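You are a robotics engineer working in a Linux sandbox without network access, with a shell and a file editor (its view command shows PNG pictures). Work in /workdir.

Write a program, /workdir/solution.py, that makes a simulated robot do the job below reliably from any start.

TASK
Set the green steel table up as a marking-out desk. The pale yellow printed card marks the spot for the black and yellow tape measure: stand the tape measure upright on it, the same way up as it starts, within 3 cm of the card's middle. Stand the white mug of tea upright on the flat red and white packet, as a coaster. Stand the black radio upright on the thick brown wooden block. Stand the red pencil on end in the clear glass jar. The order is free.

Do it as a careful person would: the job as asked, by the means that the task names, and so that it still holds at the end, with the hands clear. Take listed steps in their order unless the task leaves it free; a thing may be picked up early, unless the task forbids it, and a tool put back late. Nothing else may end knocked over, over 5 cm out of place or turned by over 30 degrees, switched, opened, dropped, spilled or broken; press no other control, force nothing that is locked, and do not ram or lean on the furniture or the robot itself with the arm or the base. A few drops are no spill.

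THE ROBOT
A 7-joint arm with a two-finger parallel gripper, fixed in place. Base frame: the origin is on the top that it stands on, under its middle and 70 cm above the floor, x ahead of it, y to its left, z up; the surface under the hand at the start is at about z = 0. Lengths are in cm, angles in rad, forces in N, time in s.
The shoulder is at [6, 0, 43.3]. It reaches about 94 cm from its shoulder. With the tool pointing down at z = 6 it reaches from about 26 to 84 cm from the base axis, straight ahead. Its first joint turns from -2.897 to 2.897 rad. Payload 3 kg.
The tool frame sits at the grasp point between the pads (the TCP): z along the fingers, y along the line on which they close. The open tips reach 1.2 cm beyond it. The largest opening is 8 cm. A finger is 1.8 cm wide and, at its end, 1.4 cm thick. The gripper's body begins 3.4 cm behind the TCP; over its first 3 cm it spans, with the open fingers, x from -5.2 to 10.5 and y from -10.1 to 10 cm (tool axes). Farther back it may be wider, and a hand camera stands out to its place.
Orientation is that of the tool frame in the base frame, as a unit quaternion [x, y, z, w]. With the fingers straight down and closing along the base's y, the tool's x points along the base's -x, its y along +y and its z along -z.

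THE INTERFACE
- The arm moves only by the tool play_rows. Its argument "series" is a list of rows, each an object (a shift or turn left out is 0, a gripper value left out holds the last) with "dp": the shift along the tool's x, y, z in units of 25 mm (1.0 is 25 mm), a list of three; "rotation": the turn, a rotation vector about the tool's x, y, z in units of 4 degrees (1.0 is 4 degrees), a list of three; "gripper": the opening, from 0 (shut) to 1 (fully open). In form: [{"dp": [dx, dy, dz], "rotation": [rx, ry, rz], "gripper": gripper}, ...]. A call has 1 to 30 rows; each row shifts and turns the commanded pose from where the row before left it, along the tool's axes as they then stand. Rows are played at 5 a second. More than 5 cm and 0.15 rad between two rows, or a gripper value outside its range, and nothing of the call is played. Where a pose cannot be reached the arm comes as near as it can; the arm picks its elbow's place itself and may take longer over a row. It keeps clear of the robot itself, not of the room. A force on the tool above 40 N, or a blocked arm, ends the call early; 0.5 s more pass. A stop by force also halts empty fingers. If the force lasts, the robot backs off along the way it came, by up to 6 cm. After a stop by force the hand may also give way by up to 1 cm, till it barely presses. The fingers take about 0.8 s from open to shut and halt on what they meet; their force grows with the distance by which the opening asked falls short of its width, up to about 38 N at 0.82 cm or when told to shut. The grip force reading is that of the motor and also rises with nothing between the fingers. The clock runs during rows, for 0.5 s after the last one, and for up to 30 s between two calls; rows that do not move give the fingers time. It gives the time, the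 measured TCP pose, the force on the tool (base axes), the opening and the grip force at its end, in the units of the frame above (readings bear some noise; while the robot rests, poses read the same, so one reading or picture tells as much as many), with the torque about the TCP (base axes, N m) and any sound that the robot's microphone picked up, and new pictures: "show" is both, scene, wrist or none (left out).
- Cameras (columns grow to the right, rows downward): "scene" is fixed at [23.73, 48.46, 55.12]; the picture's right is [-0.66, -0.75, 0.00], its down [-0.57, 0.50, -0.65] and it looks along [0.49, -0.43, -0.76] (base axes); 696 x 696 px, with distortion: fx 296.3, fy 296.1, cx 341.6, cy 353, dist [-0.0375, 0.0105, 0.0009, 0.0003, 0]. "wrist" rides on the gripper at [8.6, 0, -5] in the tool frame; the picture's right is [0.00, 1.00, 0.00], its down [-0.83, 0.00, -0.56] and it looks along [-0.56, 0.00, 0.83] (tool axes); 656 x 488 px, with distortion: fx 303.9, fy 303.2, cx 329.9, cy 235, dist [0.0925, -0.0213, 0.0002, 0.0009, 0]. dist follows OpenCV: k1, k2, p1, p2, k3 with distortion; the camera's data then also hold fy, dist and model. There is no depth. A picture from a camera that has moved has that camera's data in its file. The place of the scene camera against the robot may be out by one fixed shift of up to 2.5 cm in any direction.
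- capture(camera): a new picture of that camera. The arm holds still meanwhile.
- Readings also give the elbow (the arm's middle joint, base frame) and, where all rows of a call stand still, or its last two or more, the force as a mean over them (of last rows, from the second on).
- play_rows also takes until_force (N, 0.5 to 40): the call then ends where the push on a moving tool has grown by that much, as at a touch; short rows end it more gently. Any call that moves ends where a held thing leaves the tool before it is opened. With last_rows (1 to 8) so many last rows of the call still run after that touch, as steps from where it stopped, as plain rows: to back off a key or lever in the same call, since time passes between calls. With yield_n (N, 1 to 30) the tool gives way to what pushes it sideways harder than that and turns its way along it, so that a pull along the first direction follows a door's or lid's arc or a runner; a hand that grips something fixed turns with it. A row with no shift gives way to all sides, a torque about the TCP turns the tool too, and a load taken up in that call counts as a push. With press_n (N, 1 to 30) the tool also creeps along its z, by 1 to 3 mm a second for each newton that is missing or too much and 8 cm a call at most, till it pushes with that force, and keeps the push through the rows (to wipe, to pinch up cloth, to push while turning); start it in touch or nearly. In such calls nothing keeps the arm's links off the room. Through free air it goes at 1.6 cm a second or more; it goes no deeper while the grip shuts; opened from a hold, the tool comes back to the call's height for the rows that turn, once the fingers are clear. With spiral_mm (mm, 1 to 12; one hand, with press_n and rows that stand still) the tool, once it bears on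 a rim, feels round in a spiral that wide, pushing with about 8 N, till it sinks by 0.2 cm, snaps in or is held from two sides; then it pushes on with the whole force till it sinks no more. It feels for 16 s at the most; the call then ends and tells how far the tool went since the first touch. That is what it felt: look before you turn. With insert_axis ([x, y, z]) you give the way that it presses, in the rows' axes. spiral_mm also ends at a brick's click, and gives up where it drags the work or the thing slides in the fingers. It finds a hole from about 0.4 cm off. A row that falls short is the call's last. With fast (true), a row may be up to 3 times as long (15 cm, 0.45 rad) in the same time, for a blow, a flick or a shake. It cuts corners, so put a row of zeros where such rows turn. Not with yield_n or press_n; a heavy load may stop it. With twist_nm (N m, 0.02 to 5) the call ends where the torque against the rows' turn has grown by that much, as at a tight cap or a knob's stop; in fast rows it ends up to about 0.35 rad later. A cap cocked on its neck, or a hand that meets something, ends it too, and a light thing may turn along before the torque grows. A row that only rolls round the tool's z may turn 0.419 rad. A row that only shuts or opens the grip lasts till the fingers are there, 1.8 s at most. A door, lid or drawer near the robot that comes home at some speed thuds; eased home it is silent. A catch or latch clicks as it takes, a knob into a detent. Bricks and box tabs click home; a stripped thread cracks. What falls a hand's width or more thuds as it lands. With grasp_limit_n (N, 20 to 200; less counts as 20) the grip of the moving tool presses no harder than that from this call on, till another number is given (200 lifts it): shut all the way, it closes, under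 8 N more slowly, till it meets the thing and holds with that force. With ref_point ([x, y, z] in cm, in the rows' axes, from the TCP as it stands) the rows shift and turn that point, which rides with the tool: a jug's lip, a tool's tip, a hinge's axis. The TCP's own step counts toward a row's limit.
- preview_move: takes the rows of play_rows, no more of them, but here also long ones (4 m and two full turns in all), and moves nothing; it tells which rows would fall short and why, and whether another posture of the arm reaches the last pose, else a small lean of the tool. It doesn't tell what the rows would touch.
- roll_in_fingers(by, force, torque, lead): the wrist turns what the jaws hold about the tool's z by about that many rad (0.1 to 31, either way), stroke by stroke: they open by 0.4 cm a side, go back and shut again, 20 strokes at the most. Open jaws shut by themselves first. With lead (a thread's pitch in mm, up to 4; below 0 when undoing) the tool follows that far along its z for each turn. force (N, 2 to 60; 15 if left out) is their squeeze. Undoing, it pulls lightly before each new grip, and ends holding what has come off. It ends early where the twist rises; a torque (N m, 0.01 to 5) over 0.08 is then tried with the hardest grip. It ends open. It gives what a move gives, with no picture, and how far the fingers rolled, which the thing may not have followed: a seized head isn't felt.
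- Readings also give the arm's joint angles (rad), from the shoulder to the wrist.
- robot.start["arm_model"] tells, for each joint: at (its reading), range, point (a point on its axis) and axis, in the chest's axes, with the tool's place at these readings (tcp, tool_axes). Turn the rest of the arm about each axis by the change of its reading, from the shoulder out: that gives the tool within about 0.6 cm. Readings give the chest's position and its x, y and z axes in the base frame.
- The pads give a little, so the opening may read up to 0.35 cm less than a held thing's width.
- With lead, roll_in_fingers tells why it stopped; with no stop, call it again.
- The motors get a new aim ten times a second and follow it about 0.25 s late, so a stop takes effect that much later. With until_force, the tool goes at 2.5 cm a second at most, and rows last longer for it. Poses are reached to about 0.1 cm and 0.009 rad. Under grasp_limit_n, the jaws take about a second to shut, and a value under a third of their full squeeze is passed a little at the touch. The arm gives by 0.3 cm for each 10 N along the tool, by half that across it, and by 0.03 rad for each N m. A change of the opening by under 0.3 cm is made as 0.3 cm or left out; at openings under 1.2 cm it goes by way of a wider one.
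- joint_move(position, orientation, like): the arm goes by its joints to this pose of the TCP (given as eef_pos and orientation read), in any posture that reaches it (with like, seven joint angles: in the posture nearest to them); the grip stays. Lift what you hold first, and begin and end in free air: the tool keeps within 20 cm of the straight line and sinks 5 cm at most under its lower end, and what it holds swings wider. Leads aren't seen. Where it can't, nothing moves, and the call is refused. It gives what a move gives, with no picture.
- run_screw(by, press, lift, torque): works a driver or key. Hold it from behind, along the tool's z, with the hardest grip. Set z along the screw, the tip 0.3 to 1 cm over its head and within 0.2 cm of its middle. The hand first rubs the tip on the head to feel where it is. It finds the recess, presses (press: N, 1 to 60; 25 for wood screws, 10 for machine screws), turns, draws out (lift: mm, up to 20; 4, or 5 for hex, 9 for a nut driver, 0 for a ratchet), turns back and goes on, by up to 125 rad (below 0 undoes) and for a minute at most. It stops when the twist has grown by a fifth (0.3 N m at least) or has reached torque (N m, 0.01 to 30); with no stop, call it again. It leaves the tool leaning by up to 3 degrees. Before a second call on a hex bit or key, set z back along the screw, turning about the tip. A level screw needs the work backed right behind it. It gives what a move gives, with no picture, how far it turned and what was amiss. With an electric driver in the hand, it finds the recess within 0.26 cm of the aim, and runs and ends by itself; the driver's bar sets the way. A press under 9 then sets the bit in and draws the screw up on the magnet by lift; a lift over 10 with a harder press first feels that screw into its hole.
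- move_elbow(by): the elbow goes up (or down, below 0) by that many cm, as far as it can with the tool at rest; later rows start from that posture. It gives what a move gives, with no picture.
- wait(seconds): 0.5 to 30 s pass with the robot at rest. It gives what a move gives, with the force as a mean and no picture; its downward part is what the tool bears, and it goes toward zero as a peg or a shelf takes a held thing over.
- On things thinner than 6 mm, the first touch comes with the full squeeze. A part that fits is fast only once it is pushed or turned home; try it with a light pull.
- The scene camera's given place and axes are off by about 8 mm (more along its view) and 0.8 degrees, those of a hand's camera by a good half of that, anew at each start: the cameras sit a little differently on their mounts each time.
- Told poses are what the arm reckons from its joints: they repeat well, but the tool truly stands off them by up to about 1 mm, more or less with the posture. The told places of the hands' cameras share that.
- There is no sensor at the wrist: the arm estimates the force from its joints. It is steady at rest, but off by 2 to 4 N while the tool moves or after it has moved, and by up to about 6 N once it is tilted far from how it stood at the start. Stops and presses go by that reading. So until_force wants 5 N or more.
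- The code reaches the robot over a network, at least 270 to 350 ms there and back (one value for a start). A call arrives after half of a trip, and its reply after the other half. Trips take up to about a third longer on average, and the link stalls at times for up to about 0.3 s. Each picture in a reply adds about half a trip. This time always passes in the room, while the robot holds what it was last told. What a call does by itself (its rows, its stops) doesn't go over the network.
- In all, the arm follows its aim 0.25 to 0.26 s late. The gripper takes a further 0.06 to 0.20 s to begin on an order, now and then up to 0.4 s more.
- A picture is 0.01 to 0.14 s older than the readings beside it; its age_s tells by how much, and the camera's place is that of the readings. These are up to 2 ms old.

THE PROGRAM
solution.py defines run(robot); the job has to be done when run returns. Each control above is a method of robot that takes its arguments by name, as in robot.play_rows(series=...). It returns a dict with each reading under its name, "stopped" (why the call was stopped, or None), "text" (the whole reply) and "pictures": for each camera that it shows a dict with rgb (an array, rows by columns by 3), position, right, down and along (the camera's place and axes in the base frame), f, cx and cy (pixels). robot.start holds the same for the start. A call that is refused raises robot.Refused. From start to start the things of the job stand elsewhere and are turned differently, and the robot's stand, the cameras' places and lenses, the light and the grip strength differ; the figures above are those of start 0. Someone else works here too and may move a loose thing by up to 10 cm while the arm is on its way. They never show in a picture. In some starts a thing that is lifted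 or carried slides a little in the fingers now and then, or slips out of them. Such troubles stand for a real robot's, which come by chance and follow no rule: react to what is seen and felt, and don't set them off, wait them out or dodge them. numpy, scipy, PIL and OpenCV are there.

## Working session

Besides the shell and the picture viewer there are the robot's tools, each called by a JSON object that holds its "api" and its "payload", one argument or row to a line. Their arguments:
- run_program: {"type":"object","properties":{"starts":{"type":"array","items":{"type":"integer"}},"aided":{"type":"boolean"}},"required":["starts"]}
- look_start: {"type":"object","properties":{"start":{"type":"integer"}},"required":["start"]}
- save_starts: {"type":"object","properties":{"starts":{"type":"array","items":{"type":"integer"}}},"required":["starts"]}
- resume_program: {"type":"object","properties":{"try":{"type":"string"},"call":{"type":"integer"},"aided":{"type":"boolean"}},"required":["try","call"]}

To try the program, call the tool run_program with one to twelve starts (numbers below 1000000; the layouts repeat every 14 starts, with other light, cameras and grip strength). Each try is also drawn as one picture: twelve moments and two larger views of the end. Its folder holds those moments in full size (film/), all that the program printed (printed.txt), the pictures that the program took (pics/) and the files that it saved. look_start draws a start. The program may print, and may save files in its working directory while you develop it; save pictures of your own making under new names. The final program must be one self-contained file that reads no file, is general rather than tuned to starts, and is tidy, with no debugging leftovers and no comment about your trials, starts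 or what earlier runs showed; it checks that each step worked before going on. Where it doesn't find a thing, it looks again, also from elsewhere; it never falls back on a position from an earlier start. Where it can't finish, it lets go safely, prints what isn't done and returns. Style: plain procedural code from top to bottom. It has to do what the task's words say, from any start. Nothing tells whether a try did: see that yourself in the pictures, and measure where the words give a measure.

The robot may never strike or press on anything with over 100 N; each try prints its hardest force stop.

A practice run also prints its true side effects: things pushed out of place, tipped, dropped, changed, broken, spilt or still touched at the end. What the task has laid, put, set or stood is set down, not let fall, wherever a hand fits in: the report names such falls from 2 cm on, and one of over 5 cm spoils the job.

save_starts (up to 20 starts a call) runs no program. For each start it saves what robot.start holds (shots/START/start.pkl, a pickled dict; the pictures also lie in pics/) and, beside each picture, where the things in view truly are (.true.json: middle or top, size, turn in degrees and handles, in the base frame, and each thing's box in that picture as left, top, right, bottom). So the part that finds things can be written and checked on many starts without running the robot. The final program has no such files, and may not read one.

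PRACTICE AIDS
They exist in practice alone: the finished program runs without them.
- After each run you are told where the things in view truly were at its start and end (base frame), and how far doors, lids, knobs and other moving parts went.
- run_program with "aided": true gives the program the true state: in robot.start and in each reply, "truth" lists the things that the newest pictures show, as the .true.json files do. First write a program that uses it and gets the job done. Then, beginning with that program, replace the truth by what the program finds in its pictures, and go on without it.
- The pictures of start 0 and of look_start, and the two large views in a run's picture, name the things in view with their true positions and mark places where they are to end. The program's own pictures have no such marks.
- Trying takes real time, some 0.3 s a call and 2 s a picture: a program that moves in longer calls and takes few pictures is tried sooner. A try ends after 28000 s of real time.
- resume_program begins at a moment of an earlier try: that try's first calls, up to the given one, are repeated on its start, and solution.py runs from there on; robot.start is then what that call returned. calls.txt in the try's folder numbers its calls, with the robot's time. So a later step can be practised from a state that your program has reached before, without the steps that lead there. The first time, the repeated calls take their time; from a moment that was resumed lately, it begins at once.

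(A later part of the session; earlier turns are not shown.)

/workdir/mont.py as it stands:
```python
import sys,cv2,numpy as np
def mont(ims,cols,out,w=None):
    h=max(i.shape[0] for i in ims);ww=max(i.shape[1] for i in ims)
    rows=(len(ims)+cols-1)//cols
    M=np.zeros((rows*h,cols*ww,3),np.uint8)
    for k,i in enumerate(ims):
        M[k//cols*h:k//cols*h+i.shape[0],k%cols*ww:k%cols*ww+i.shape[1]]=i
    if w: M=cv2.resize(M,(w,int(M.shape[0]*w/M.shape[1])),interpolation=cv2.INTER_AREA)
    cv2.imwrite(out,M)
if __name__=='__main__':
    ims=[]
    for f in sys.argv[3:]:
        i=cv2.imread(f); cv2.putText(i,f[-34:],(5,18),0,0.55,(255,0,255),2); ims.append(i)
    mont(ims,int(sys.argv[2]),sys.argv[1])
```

View /workdir/v/a.png

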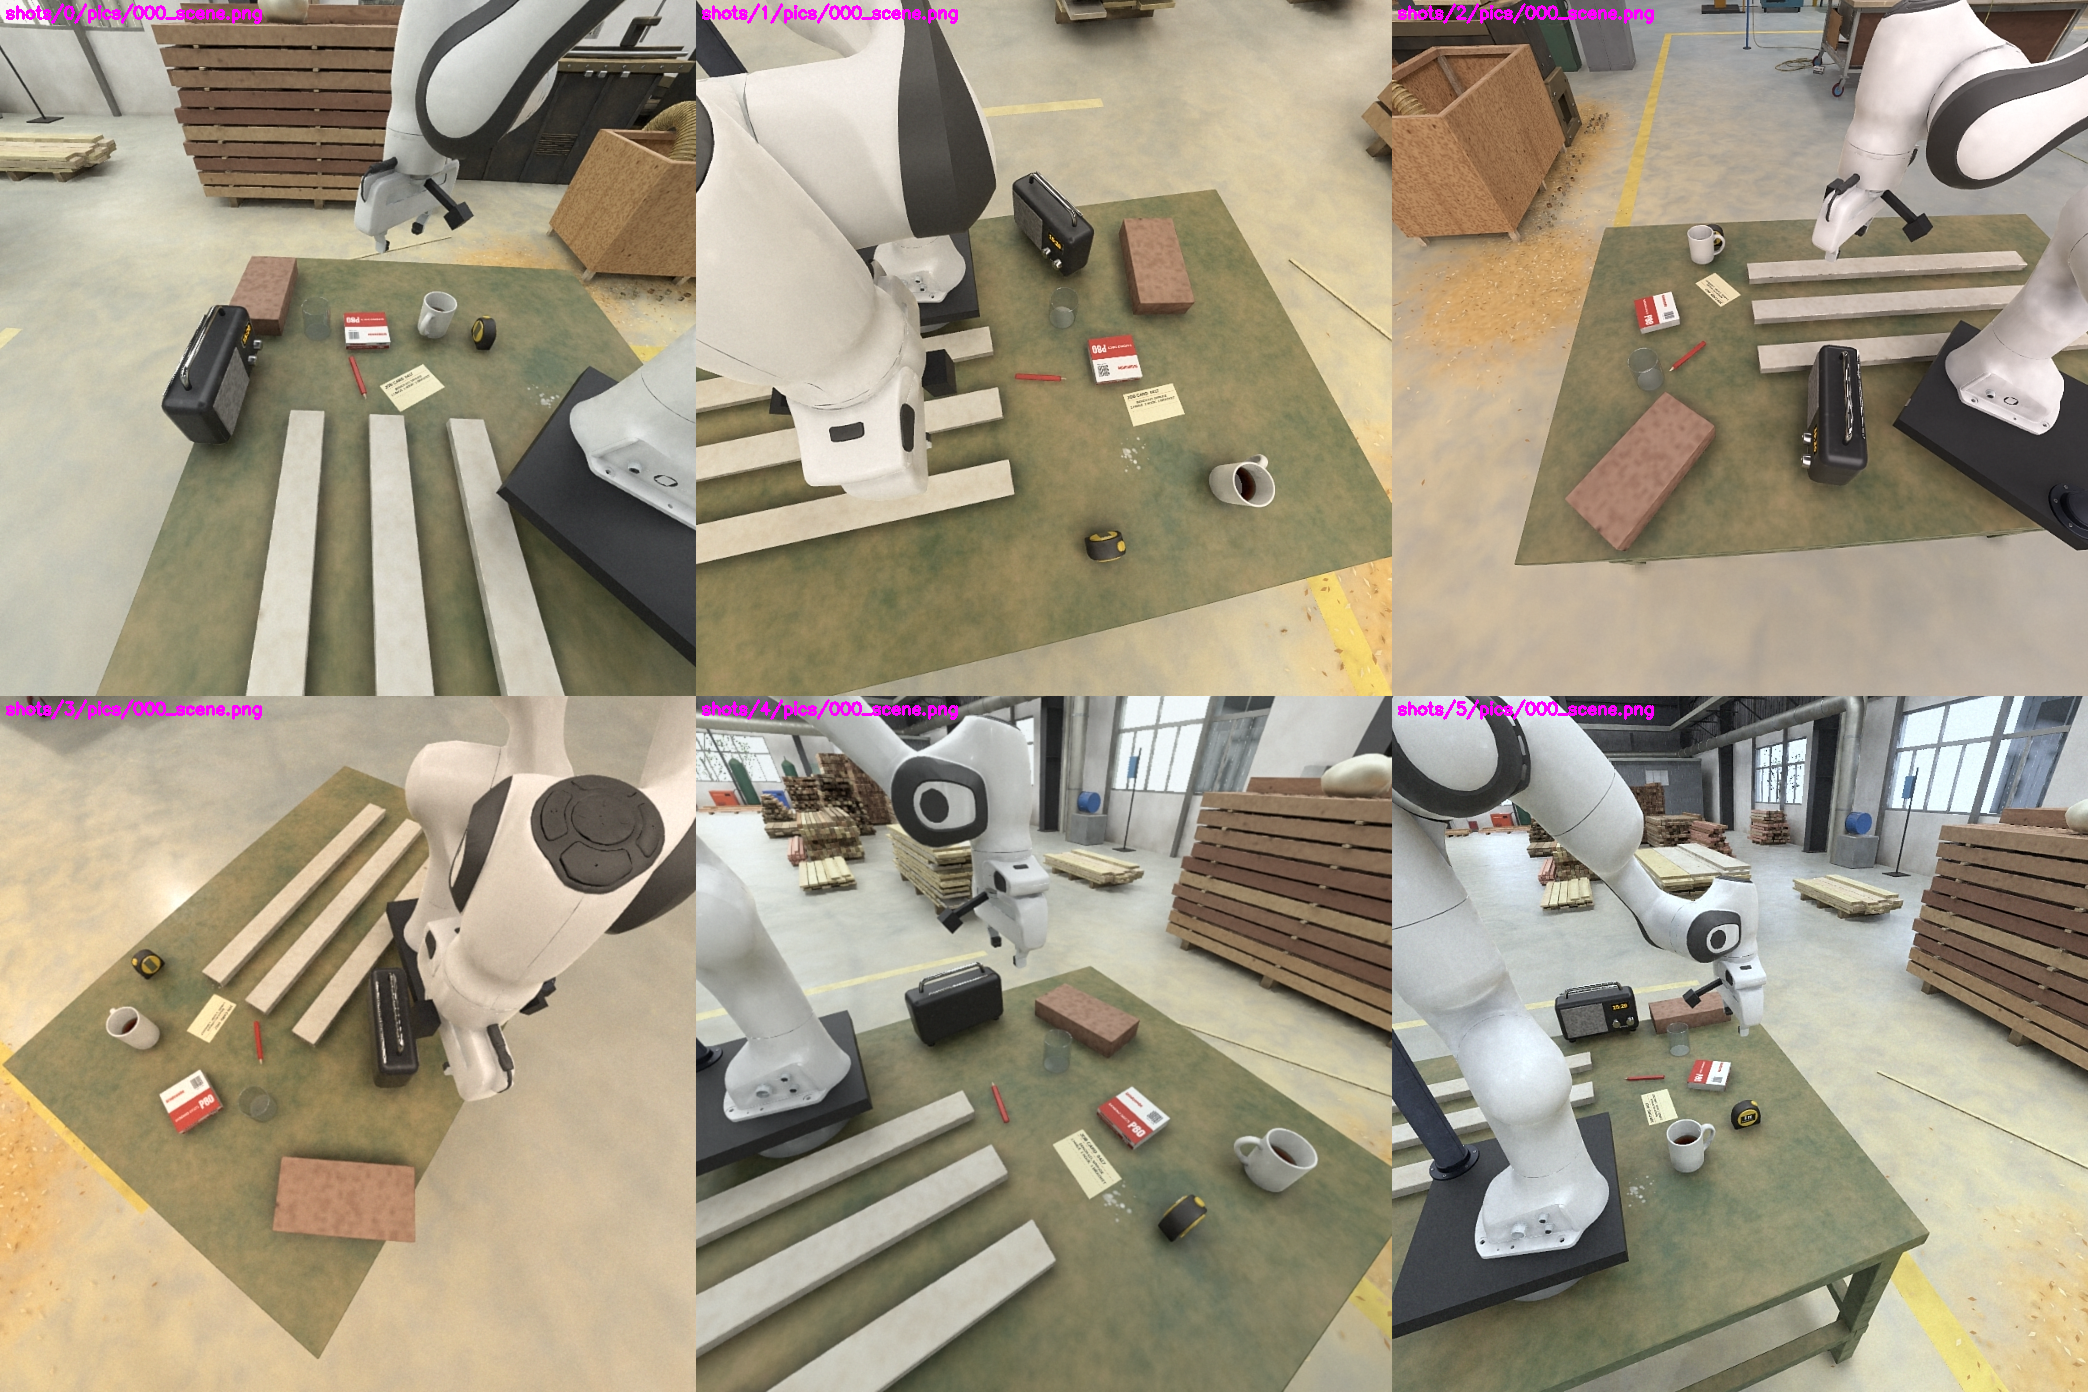

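View /workdir/v/b.png

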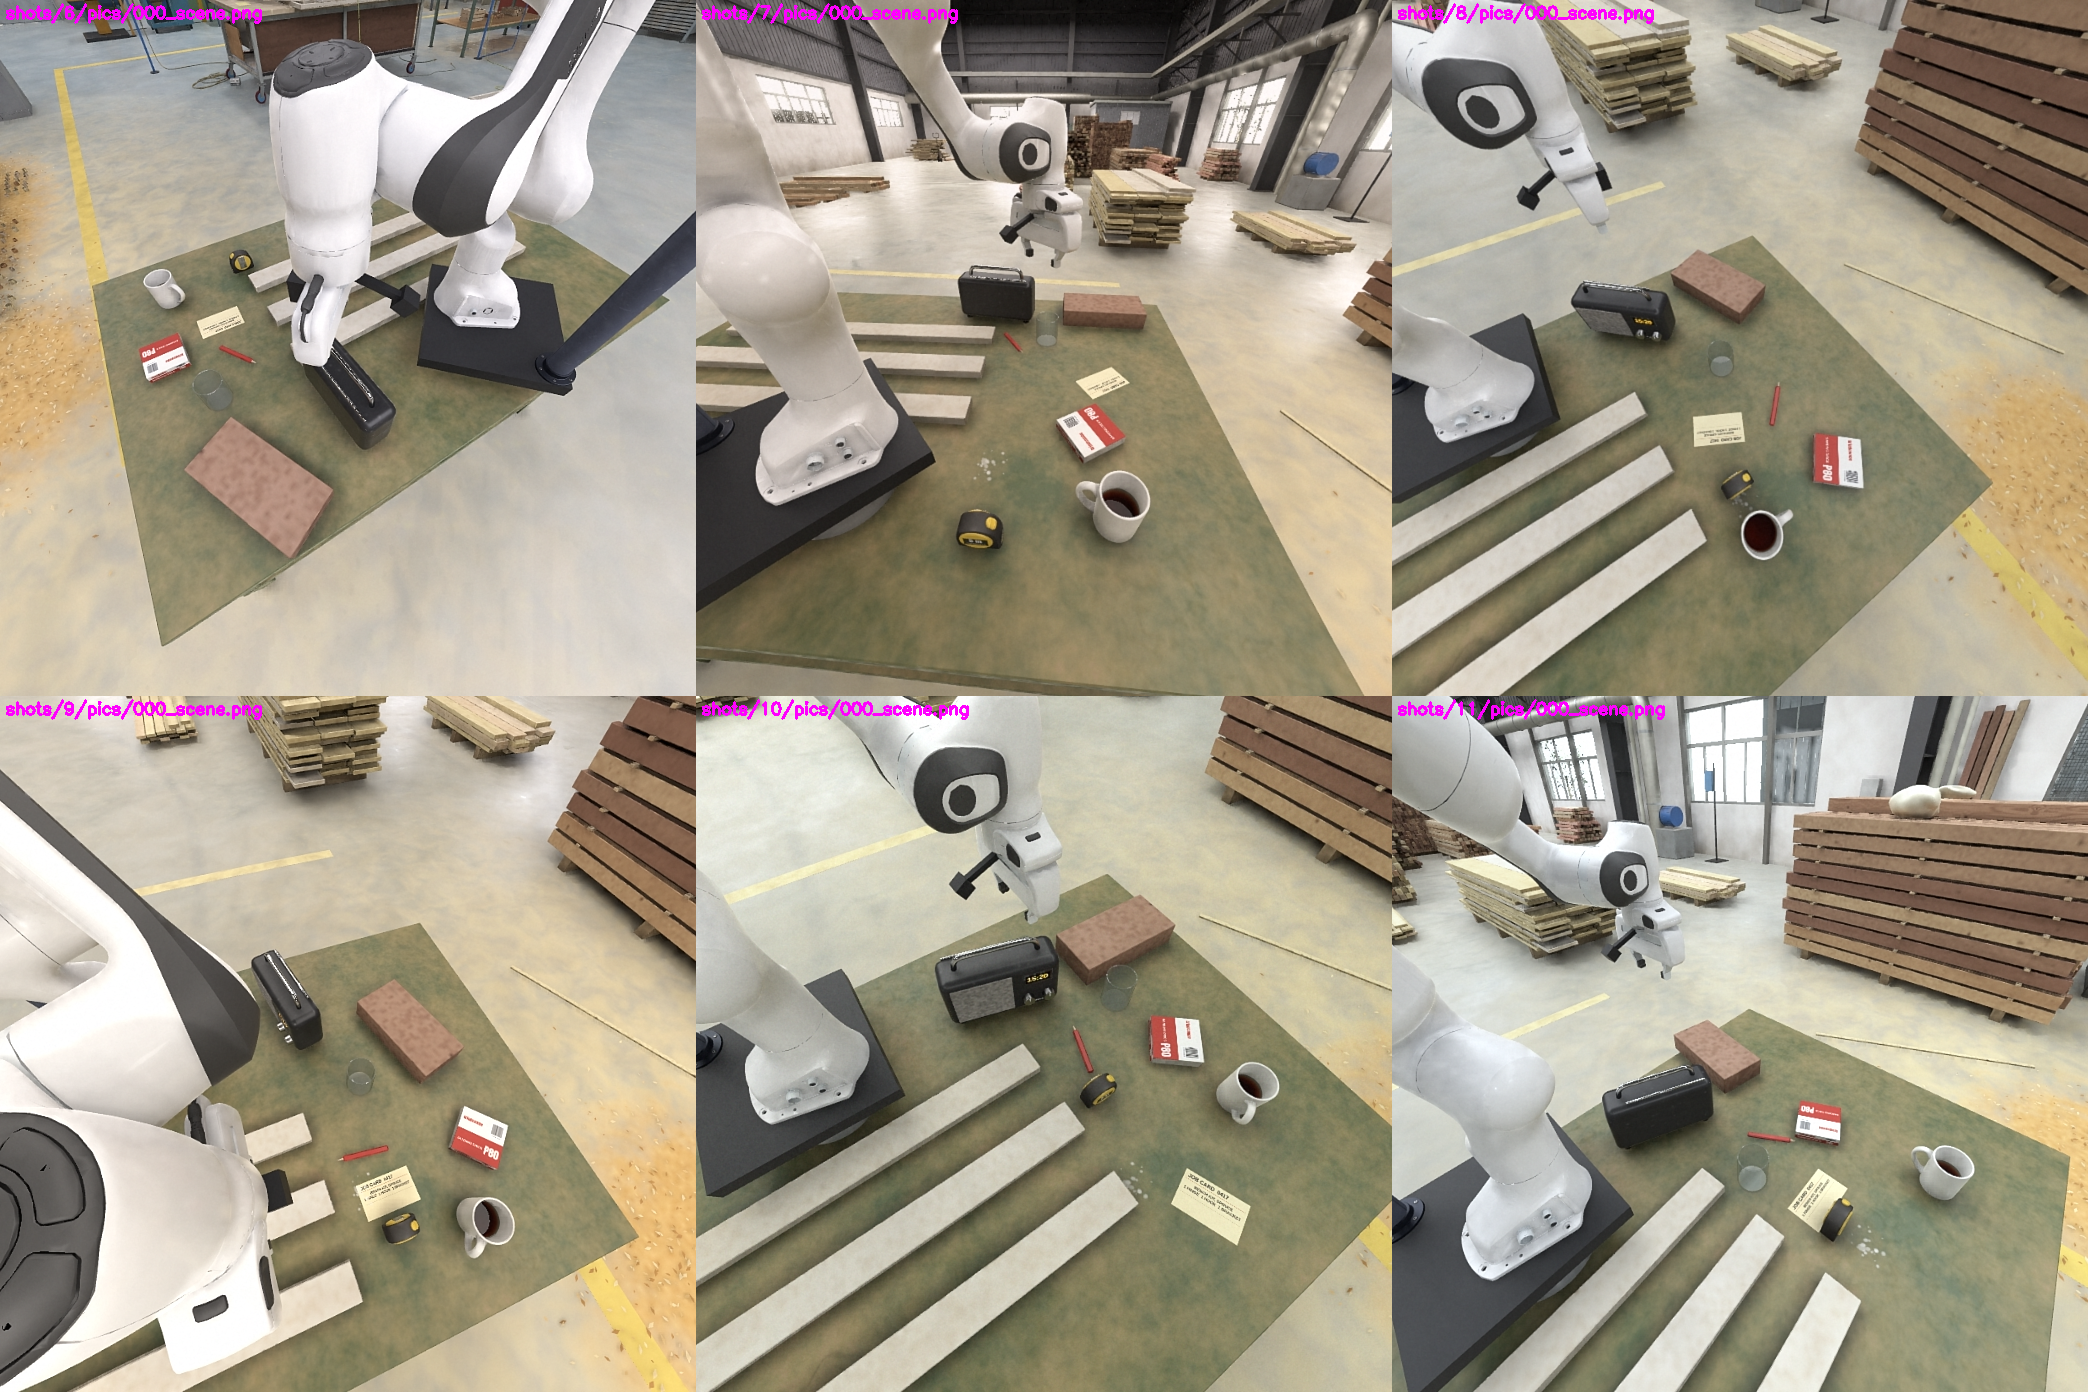

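View /workdir/v/c.png

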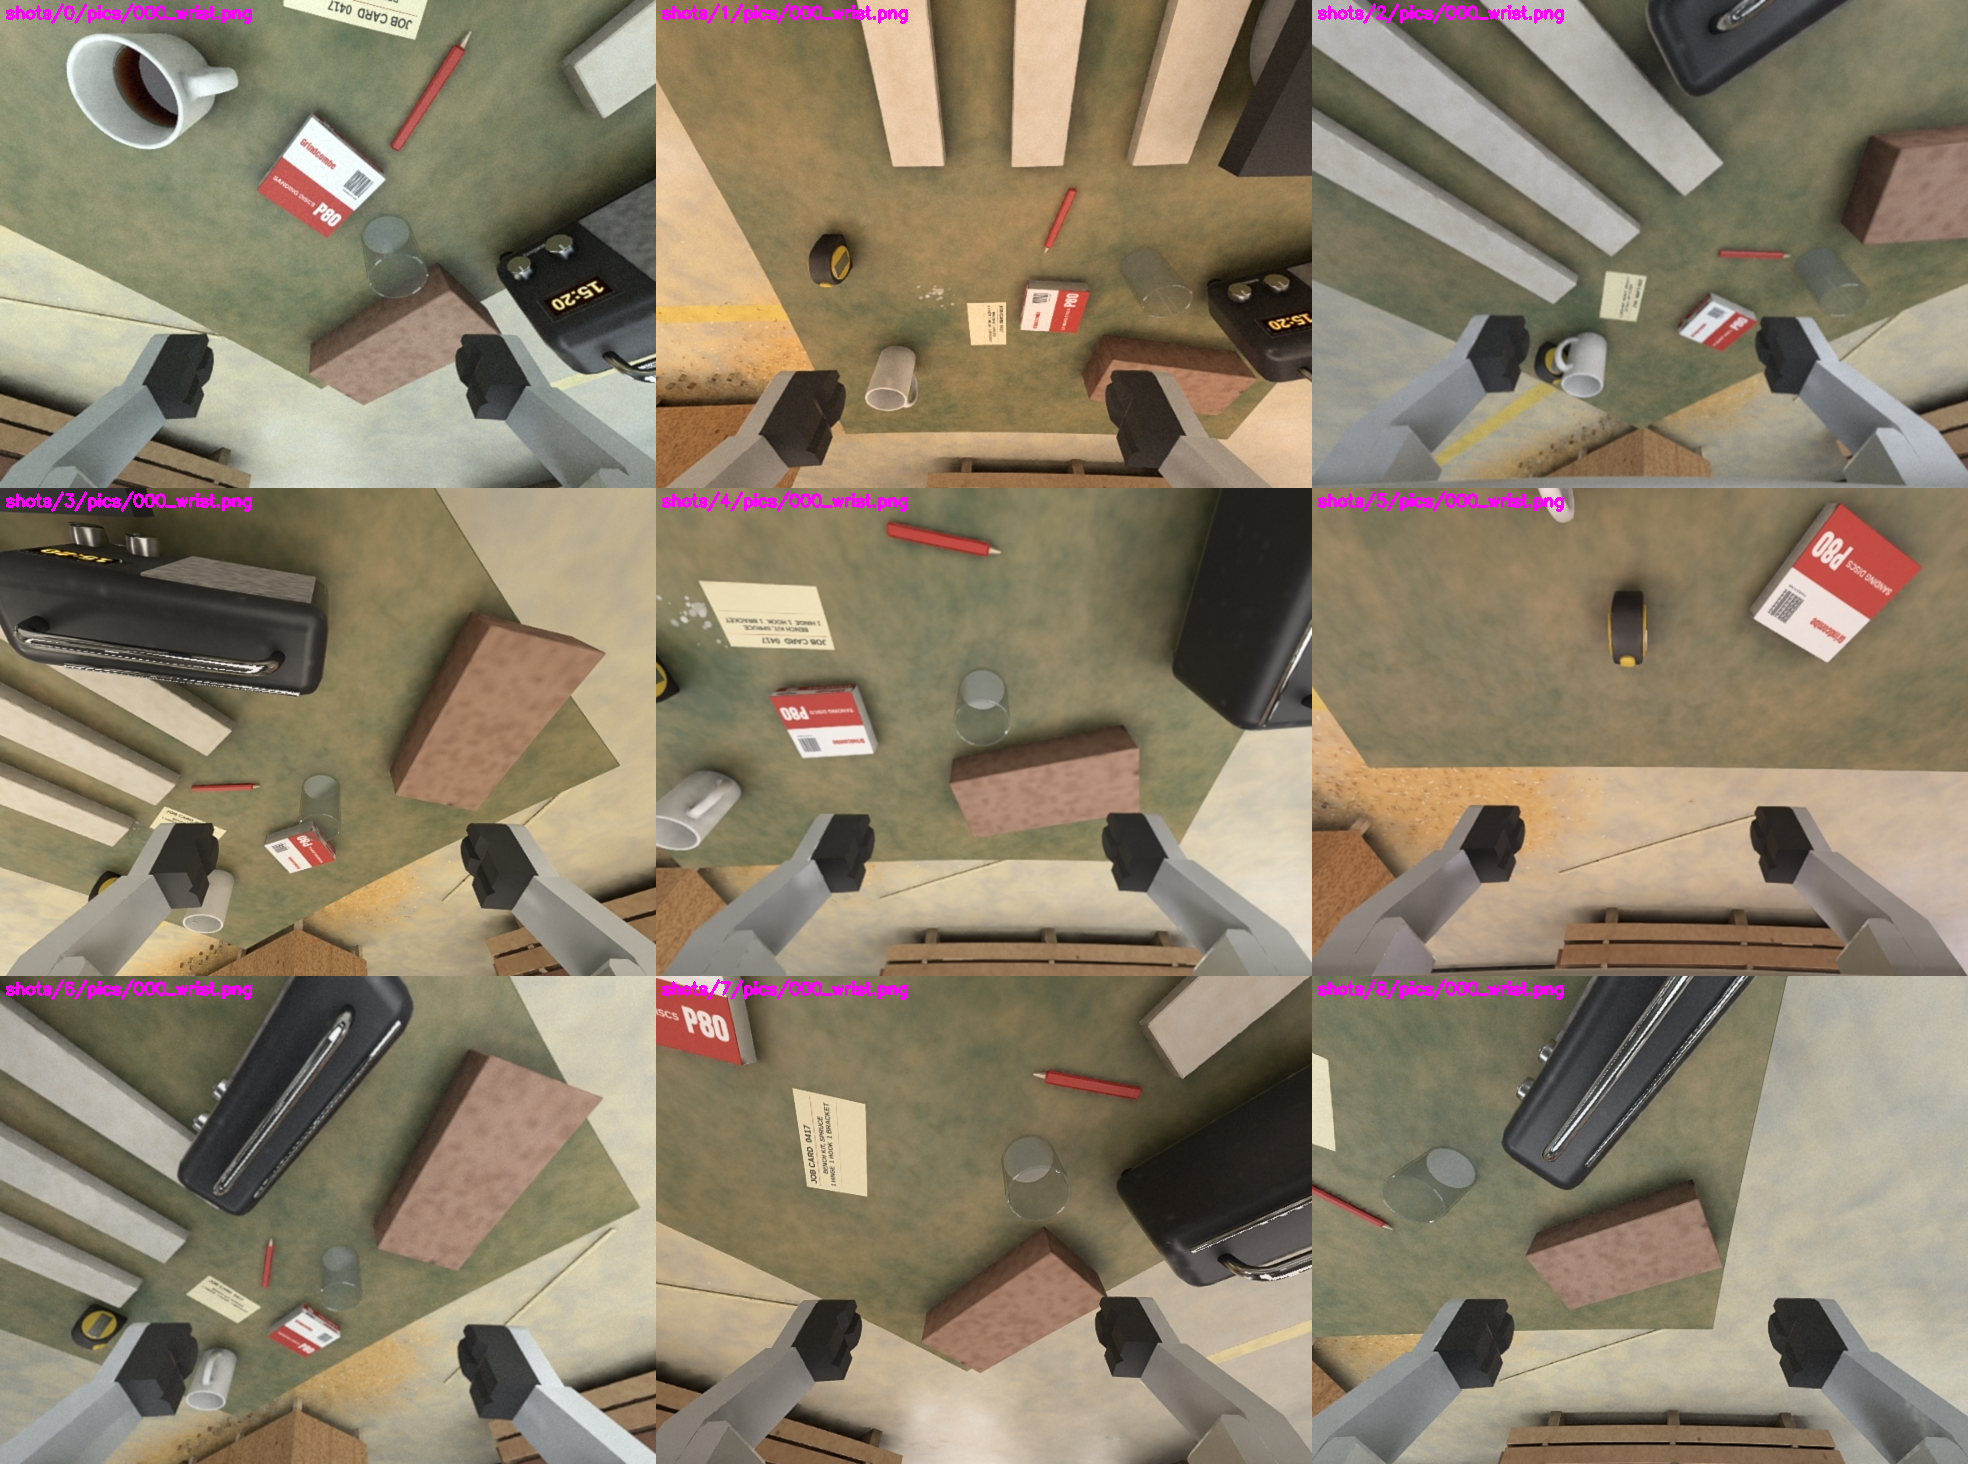

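```bash
cd /workdir; cat > geo.py <<'E'
import pickle,json,numpy as np,cv2
def proj(c,P):
    P=np.asarray(P,float)-np.asarray(c['position'])
    z=P@np.asarray(c['along']); x=P@np.asarray(c['right'])/z; y=P@np.asarray(c['down'])/z
    k1,k2,p1,p2,k3=c['dist']; r2=x*x+y*y; g=1+r2*(k1+r2*(k2+r2*k3))
    return np.stack([c['f']*(x*g+2*p1*x*y+p2*(r2+2*x*x))+c['cx'],c['fy']*(y*g+p1*(r2+2*y*y)+2*p2*x*y)+c['cy']],-1)
def load(s,cam):
    d=pickle.load(open(f'shots/{s}/start.pkl','rb'))
    T={t['name']:t for c in ('scene','wrist') for t in json.load(open(f'shots/{s}/pics/000_{c}.true.json'))['things'] if 'centre' in t}
    return d['pictures'][cam],T
E
python3 - <<'E'
from geo import *
from mont import mont
for s in range(20):
    c,T=load(s,'wrist'); c2,_=load(s,'scene'); print(s,c['cx'],c['cy'],c['f'],c['fy'],c['dist'],c['model'],'|',c2['cx'],c2['cy'],c2['dist'],c2['model'])
ims=[]
for s,cam in[(0,'wrist'),(7,'scene'),(4,'scene'),(8,'scene')]:
    c,T=load(s,cam); m=T['mug']; K=4
    im=cv2.resize(c['rgb'][...,::-1],None,fx=K,fy=K,interpolation=cv2.INTER_CUBIC)
    a=np.linspace(0,2*np.pi,60)
    for z in(0,9.5):
        p=proj(c,np.c_[m['centre'][0]+3.9*np.cos(a),m['centre'][1]+3.9*np.sin(a),0*a+z])
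        cv2.polylines(im,[np.int32((p+.5)*K)],True,(0,0,255),1)
    p=proj(c,m['handles'])[0]; cv2.circle(im,tuple(np.int32((p+.5)*K)),4,(255,0,0),-1)
    q=np.int32(proj(c,[m['centre']])[0]*K); r=400 if s==0 else 220
    im=cv2.copyMakeBorder(im,r,r,r,r,0)[q[1]:q[1]+2*r,q[0]:q[0]+2*r]
    ims.append(cv2.resize(im,(400,400)))
mont(ims,4,'v/a.png')
E
```

```text
0 329.9 235.0 303.9 303.2 [ 0.0925 -0.0213  0.0002  0.0009  0.    ] radial | 341.6 353.0 [-0.0375  0.0105  0.0009  0.0003  0.    ] radial
1 329.9 235.0 303.9 303.2 [ 0.0925 -0.0213  0.0002  0.0009  0.    ] radial | 341.6 353.0 [-0.0375  0.0105  0.0009  0.0003  0.    ] radial
2 329.9 235.0 303.9 303.2 [ 0.0925 -0.0213  0.0002  0.0009  0.    ] radial | 341.6 353.0 [-0.0375  0.0105  0.0009  0.0003  0.    ] radial
3 329.9 235.0 303.9 303.2 [ 0.0925 -0.0213  0.0002  0.0009  0.    ] radial | 341.6 353.0 [-0.0375  0.0105  0.0009  0.0003  0.    ] radial
4 329.9 235.0 303.9 303.2 [ 0.0925 -0.0213  0.0002  0.0009  0.    ] radial | 341.6 353.0 [-0.0375  0.0105  0.0009  0.0003  0.    ] radial
5 329.9 235.0 303.9 303.2 [ 0.0925 -0.0213  0.0002  0.0009  0.    ] radial | 341.6 353.0 [-0.0375  0.0105  0.0009  0.0003  0.    ] radial
6 329.9 235.0 303.9 303.2 [ 0.0925 -0.0213  0.0002  0.0009  0.    ] radial | 341.6 353.0 [-0.0375  0.0105  0.0009  0.0003  0.    ] radial
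7 329.9 235.0 303.9 303.2 [ 0.0925 -0.0213  0.0002  0.0009  0.    ] radial | 341.6 353.0 [-0.0375  0.0105  0.0009  0.0003  0.    ] radial
8 329.9 235.0 303.9 303.2 [ 0.0925 -0.0213  0.0002  0.0009  0.    ] radial | 341.6 353.0 [-0.0375  0.0105  0.0009  0.0003  0.    ] radial
9 329.9 235.0 303.9 303.2 [ 0.0925 -0.0213  0.0002  0.0009  0.    ] radial | 341.6 353.0 [-0.0375  0.0105  0.0009  0.0003  0.    ] radial
10 329.9 235.0 303.9 303.2 [ 0.0925 -0.0213  0.0002  0.0009  0.    ] radial | 341.6 353.0 [-0.0375  0.0105  0.0009  0.0003  0.    ] radial
11 329.9 235.0 303.9 303.2 [ 0.0925 -0.0213  0.0002  0.0009  0.    ] radial | 341.6 353.0 [-0.0375  0.0105  0.0009  0.0003  0.    ] radial
12 329.9 235.0 303.9 303.2 [ 0.0925 -0.0213  0.0002  0.0009  0.    ] radial | 341.6 353.0 [-0.0375  0.0105  0.0009  0.0003  0.    ] radial
13 329.9 235.0 303.9 303.2 [ 0.0925 -0.0213  0.0002  0.0009  0.    ] radial | 341.6 353.0 [-0.0375  0.0105  0.0009  0.0003  0.    ] radial
14 329.9 235.0 303.9 303.2 [ 0.0925 -0.0213  0.0002  0.0009  0.    ] radial | 341.6 353.0 [-0.0375  0.0105  0.0009  0.0003  0.    ] radial
15 329.9 235.0 303.9 303.2 [ 0.0925 -0.0213  0.0002  0.0009  0.    ] radial | 341.6 353.0 [-0.0375  0.0105  0.0009  0.0003  0.    ] radial
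16 329.9 235.0 303.9 303.2 [ 0.0925 -0.0213  0.0002  0.0009  0.    ] radial | 341.6 353.0 [-0.0375  0.0105  0.0009  0.0003  0.    ] radial
17 329.9 235.0 303.9 303.2 [ 0.0925 -0.0213  0.0002  0.0009  0.    ] radial | 341.6 353.0 [-0.0375  0.0105  0.0009  0.0003  0.    ] radial
18 329.9 235.0 303.9 303.2 [ 0.0925 -0.0213  0.0002  0.0009  0.    ] radial | 341.6 353.0 [-0.0375  0.0105  0.0009  0.0003  0.    ] radial
19 329.9 235.0 303.9 303.2 [ 0.0925 -0.0213  0.0002  0.0009  0.    ] radial | 341.6 353.0 [-0.0375  0.0105  0.0009  0.0003  0.    ] radial
```

View /workdir/v/a.png

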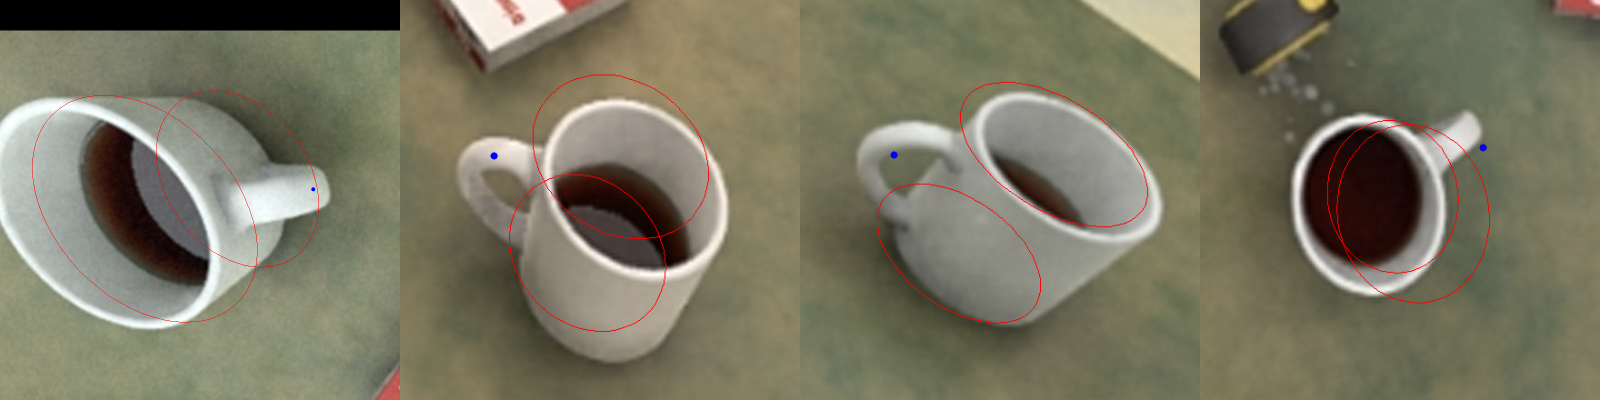

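```bash
cd /workdir; cat > solution.py <<'E'
import numpy as np, pickle, time, os, sys
from scipy.spatial.transform import Rotation as Rot
S={}
def pose(r): return np.array(r['eef_pos'],float), Rot.from_quat(r['orientation']).as_matrix()
def rows_to(p0,R0,p1,R1,g=None,step=4.0,ang=0.13):
    rv=Rot.from_matrix(R0.T@R1).as_rotvec(); n=int(max(1,np.ceil(np.linalg.norm(p1-p0)/step),np.ceil(np.linalg.norm(rv)/ang)))
    out=[];R=R0
    for i in range(n):
        row={'dp':(R.T@(p1-p0)/n/2.5).tolist(),'rotation':(np.degrees(rv)/n/4).tolist()}
        if g is not None: row['gripper']=g
        out.append(row); R=R@Rot.from_rotvec(rv/n).as_matrix()
    return out
def go(robot,p,R,g=None,show=None):
    p0,R0=pose(S['r']); rows=rows_to(p0,R0,np.array(p,float),R,g)
    while rows:
        kw={'show':show} if show and len(rows)<=30 else {}
        S['r']=r=robot.play_rows(series=rows[:30],**kw); rows=rows[30:]
    e=pose(r)
    print('go',np.round(p,1),'err',np.round(e[0]-p,2),np.round(Rot.from_matrix(R.T@e[1]).as_rotvec(),3),r['stopped'],r['joint angles'],r['contact_force'],r['t'])
    if show: S['log'].append(r)
    return r
def ori(yaw,tilt=0,az=0):
    return Rot.from_rotvec(tilt*np.array([np.sin(az),-np.cos(az),0])).as_matrix()@Rot.from_euler('z',yaw).as_matrix()@np.diag([-1.,1,-1])
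def run(robot):
    S['r']=robot.start; S['log']=[robot.start]
    print(os.getcwd(), sys.version, [a for a in dir(robot) if a[0]!='_'])
    T={t['name']:t for t in robot.start['truth'] if 'centre' in t}
    p0,R0=pose(robot.start)
    for p,R in [([60,0,10],ori(0)),([86,0,6],ori(0)),([92,0,6],ori(0,.7)),([99,0,6],ori(0,.7))]:
        rv=Rot.from_matrix(R0.T@R).as_rotvec()
        t=time.time()
        r=robot.preview_move(series=[{'dp':(R0.T@(np.array(p)-p0)/2.5).tolist(),'rotation':(np.degrees(rv)/4).tolist()}])
        print(p,{k:v for k,v in r.items()},time.time()-t)
    r=go(robot,[45,0,45],ori(0),show='both'); print(r['text'])
    for name,h in [('tape measure',13),('mug',16),('carpenter pencil',8),('brush jar',16),('disc packet',12),('radio',26)]:
        c=np.array(T[name]['centre']); az=np.arctan2(c[1],c[0]-6)
        q=pose(S['r'])[0]; go(robot,[q[0],q[1],30],pose(S['r'])[1])
        go(robot,[c[0],c[1],30],ori(az))
        for dy in(-.9,0,.9):
            R=ori(az+dy); go(robot,np.r_[c[:2],h]-R[:,0]*3,R,show='wrist')
    q=pose(S['r'])[0]; go(robot,[q[0],q[1],30],pose(S['r'])[1])
    go(robot,[45,10,30],ori(0))
    for g in (1,.5,.2,0):
        S['r']=r=robot.play_rows(series=[{'gripper':g},{},{}],show='both'); S['log'].append(r); print(r['text'])
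    pickle.dump(S['log'],open('log.pkl','wb'))
E
```

```text
(no output)
```

{"api": "run_program", "payload": {
  "starts": [0],
  "aided": true
}}

```text
start 0: the program ran to its end; ended at 86 s after 41 calls; force stops 0; side effects: none; picture: runs/002_start0/film.png
truly, at the start (base frame, cm): tape measure middle [36.1, -13.2, 3.3], turned -45.0 degrees; job card middle [38.6, 11.3, 0.0], turned -102.0 degrees; mug middle [46.8, -5.3, 4.8], turned 98.0 degrees; disc packet middle [57.6, 7.4, 1.3], turned 50.0 degrees; radio middle [64.3, 43.1, 9.6], turned -45.0 degrees; timber offcut middle [86.1, 19.7, 3.0], turned -45.0 degrees; carpenter pencil middle [49.1, 18.6, 0.4], turned 153.0 degrees; brush jar top [66.4, 16.5, 0.4], turned 6.0 degrees; brush jar middle [66.4, 16.5, 4.5], turned 6.0 degrees; radio tuning knob middle [67.7, 32.5, 5.6], turned to 0.0 degrees (shut 0.0, open 270.0); radio volume knob middle [64.4, 35.8, 5.6], turned to 0.0 degrees (shut 0.0, open 270.0)
truly, at the end (base frame, cm): tape measure middle [36.1, -13.2, 3.3], turned -45.0 degrees; job card middle [38.6, 11.3, 0.0], turned -102.0 degrees; mug middle [46.8, -5.3, 4.8], turned 98.0 degrees; disc packet middle [57.6, 7.4, 1.3], turned 50.0 degrees; radio middle [64.3, 43.1, 9.6], turned -45.0 degrees; timber offcut middle [86.1, 19.7, 3.0], turned -45.0 degrees; carpenter pencil middle [49.1, 18.6, 0.4], turned 153.0 degrees; brush jar top [66.4, 16.5, 0.4], turned 6.0 degrees; brush jar middle [66.4, 16.5, 4.5], turned 6.0 degrees; radio tuning knob middle [67.7, 32.5, 5.6], turned to 0.0 degrees (shut 0.0, open 270.0); radio volume knob middle [64.4, 35.8, 5.6], turned to 0.0 degrees (shut 0.0, open 270.0)
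truly, parts that move: radio tuning knob turns from 0 (shut) to 270 (open) degrees: 0 at the start, 0 to 0 on the way, 0 at the end; radio volume knob turns from 0 (shut) to 270 (open) degrees: 0 at the start, 0 to 0 on the way, 0 at the end
 -0.01 -0.01] [0.003 0.006 0.003] None [-1.906, -1.114, 2.105, 1.255, 0.942, 1.276, 0.475] [0.3, -2.0, 0.8] 69.2
go [66.7 44.9 26. ] err [ 0.02  0.03 -0.04] [ 0.003 -0.001  0.   ] None [-1.946, -1.096, 2.197, 1.185, 0.857, 1.251, -0.353] [2.1, -0.9, -1.8] 71.6
go [64.4 46.1 26. ] err [0.01 0.02 0.03] [ 0.003 -0.    -0.   ] None [-1.934, -0.997, 2.311, 1.274, 0.735, 1.175, -1.199] [4.6, -0.6, -0.8] 74.0
go [64.4 46.1 30. ] err [-0.06  0.01 -0.03] [0. 0. 0.] None [-1.923, -0.953, 2.278, 1.257, 0.714, 1.237, -1.187] [1.5, 0.0, -0.6] 75.1
go [45 10 30] err [-0.07  0.01 -0.08] [-0.008 -0.002  0.002] None [-0.977, -0.651, 1.286, 2.639, 0.841, 0.909, -0.356] [3.3, -0.4, -0.8] 78.3
t: 79.8
eef_pos: [44.98, 10.04, 29.94]
orientation: [-0.001, 1.0, 0.003, 0.0]
contact_force: [3.4, -0.6, -0.8]
mean force: [3.41, -0.6, -0.69]
torque: [0.18, 0.47, 0.02]
finger_gap: 7.99
grip_force: 0.1
joint angles: [-0.981, -0.653, 1.29, 2.635, 0.836, 0.913, -0.356]
elbow: [2.92, 18.8, 69.8]
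joints allow a turn about the tool's z of: [2.618, -3.665]
chest position: [-0.0, -0.0, 43.29]
chest axes: [[1.0, 0.0, 0.0], [0.0, 1.0, 0.0], [0.0, 0.0, 1.0]]
t: 81.9
eef_pos: [44.98, 10.04, 29.93]
orientation: [-0.001, 1.0, 0.003, 0.0]
contact_force: [3.5, -0.7, -0.7]
mean force: [3.39, -0.65, -0.69]
torque: [0.18, 0.48, 0.02]
finger_gap: 4.0
grip_force: 0.0
joint angles: [-0.981, -0.653, 1.29, 2.635, 0.836, 0.913, -0.356]
elbow: [2.92, 18.8, 69.8]
joints allow a turn about the tool's z of: [2.618, -3.665]
chest position: [-0.0, -0.0, 43.29]
chest axes: [[1.0, 0.0, 0.0], [0.0, 1.0, 0.0], [0.0, 0.0, 1.0]]
t: 84.0
eef_pos: [44.98, 10.04, 29.93]
orientation: [-0.001, 1.0, 0.003, 0.0]
contact_force: [3.5, -0.6, -0.7]
mean force: [3.42, -0.66, -0.7]
torque: [0.17, 0.46, 0.03]
finger_gap: 1.59
grip_force: 0.1
joint angles: [-0.981, -0.653, 1.29, 2.635, 0.836, 0.913, -0.356]
elbow: [2.92, 18.8, 69.8]
joints allow a turn about the tool's z of: [2.618, -3.665]
chest position: [-0.0, -0.0, 43.29]
chest axes: [[1.0, 0.0, 0.0], [0.0, 1.0, 0.0], [0.0, 0.0, 1.0]]
t: 86.0
eef_pos: [44.98, 10.04, 29.93]
orientation: [-0.001, 1.0, 0.003, 0.0]
contact_force: [3.4, -0.7, -0.7]
mean force: [3.42, -0.64, -0.71]
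torque: [0.18, 0.45, 0.02]
finger_gap: 0.0
grip_force: 29.8
joint angles: [-0.981, -0.653, 1.29, 2.635, 0.836, 0.913, -0.356]
elbow: [2.92, 18.8, 69.8]
joints allow a turn about the tool's z of: [2.618, -3.665]
chest position: [-0.0, -0.0, 43.29]
chest axes: [[1.0, 0.0, 0.0], [0.0, 1.0, 0.0], [0.0, 0.0, 1.0]]
```

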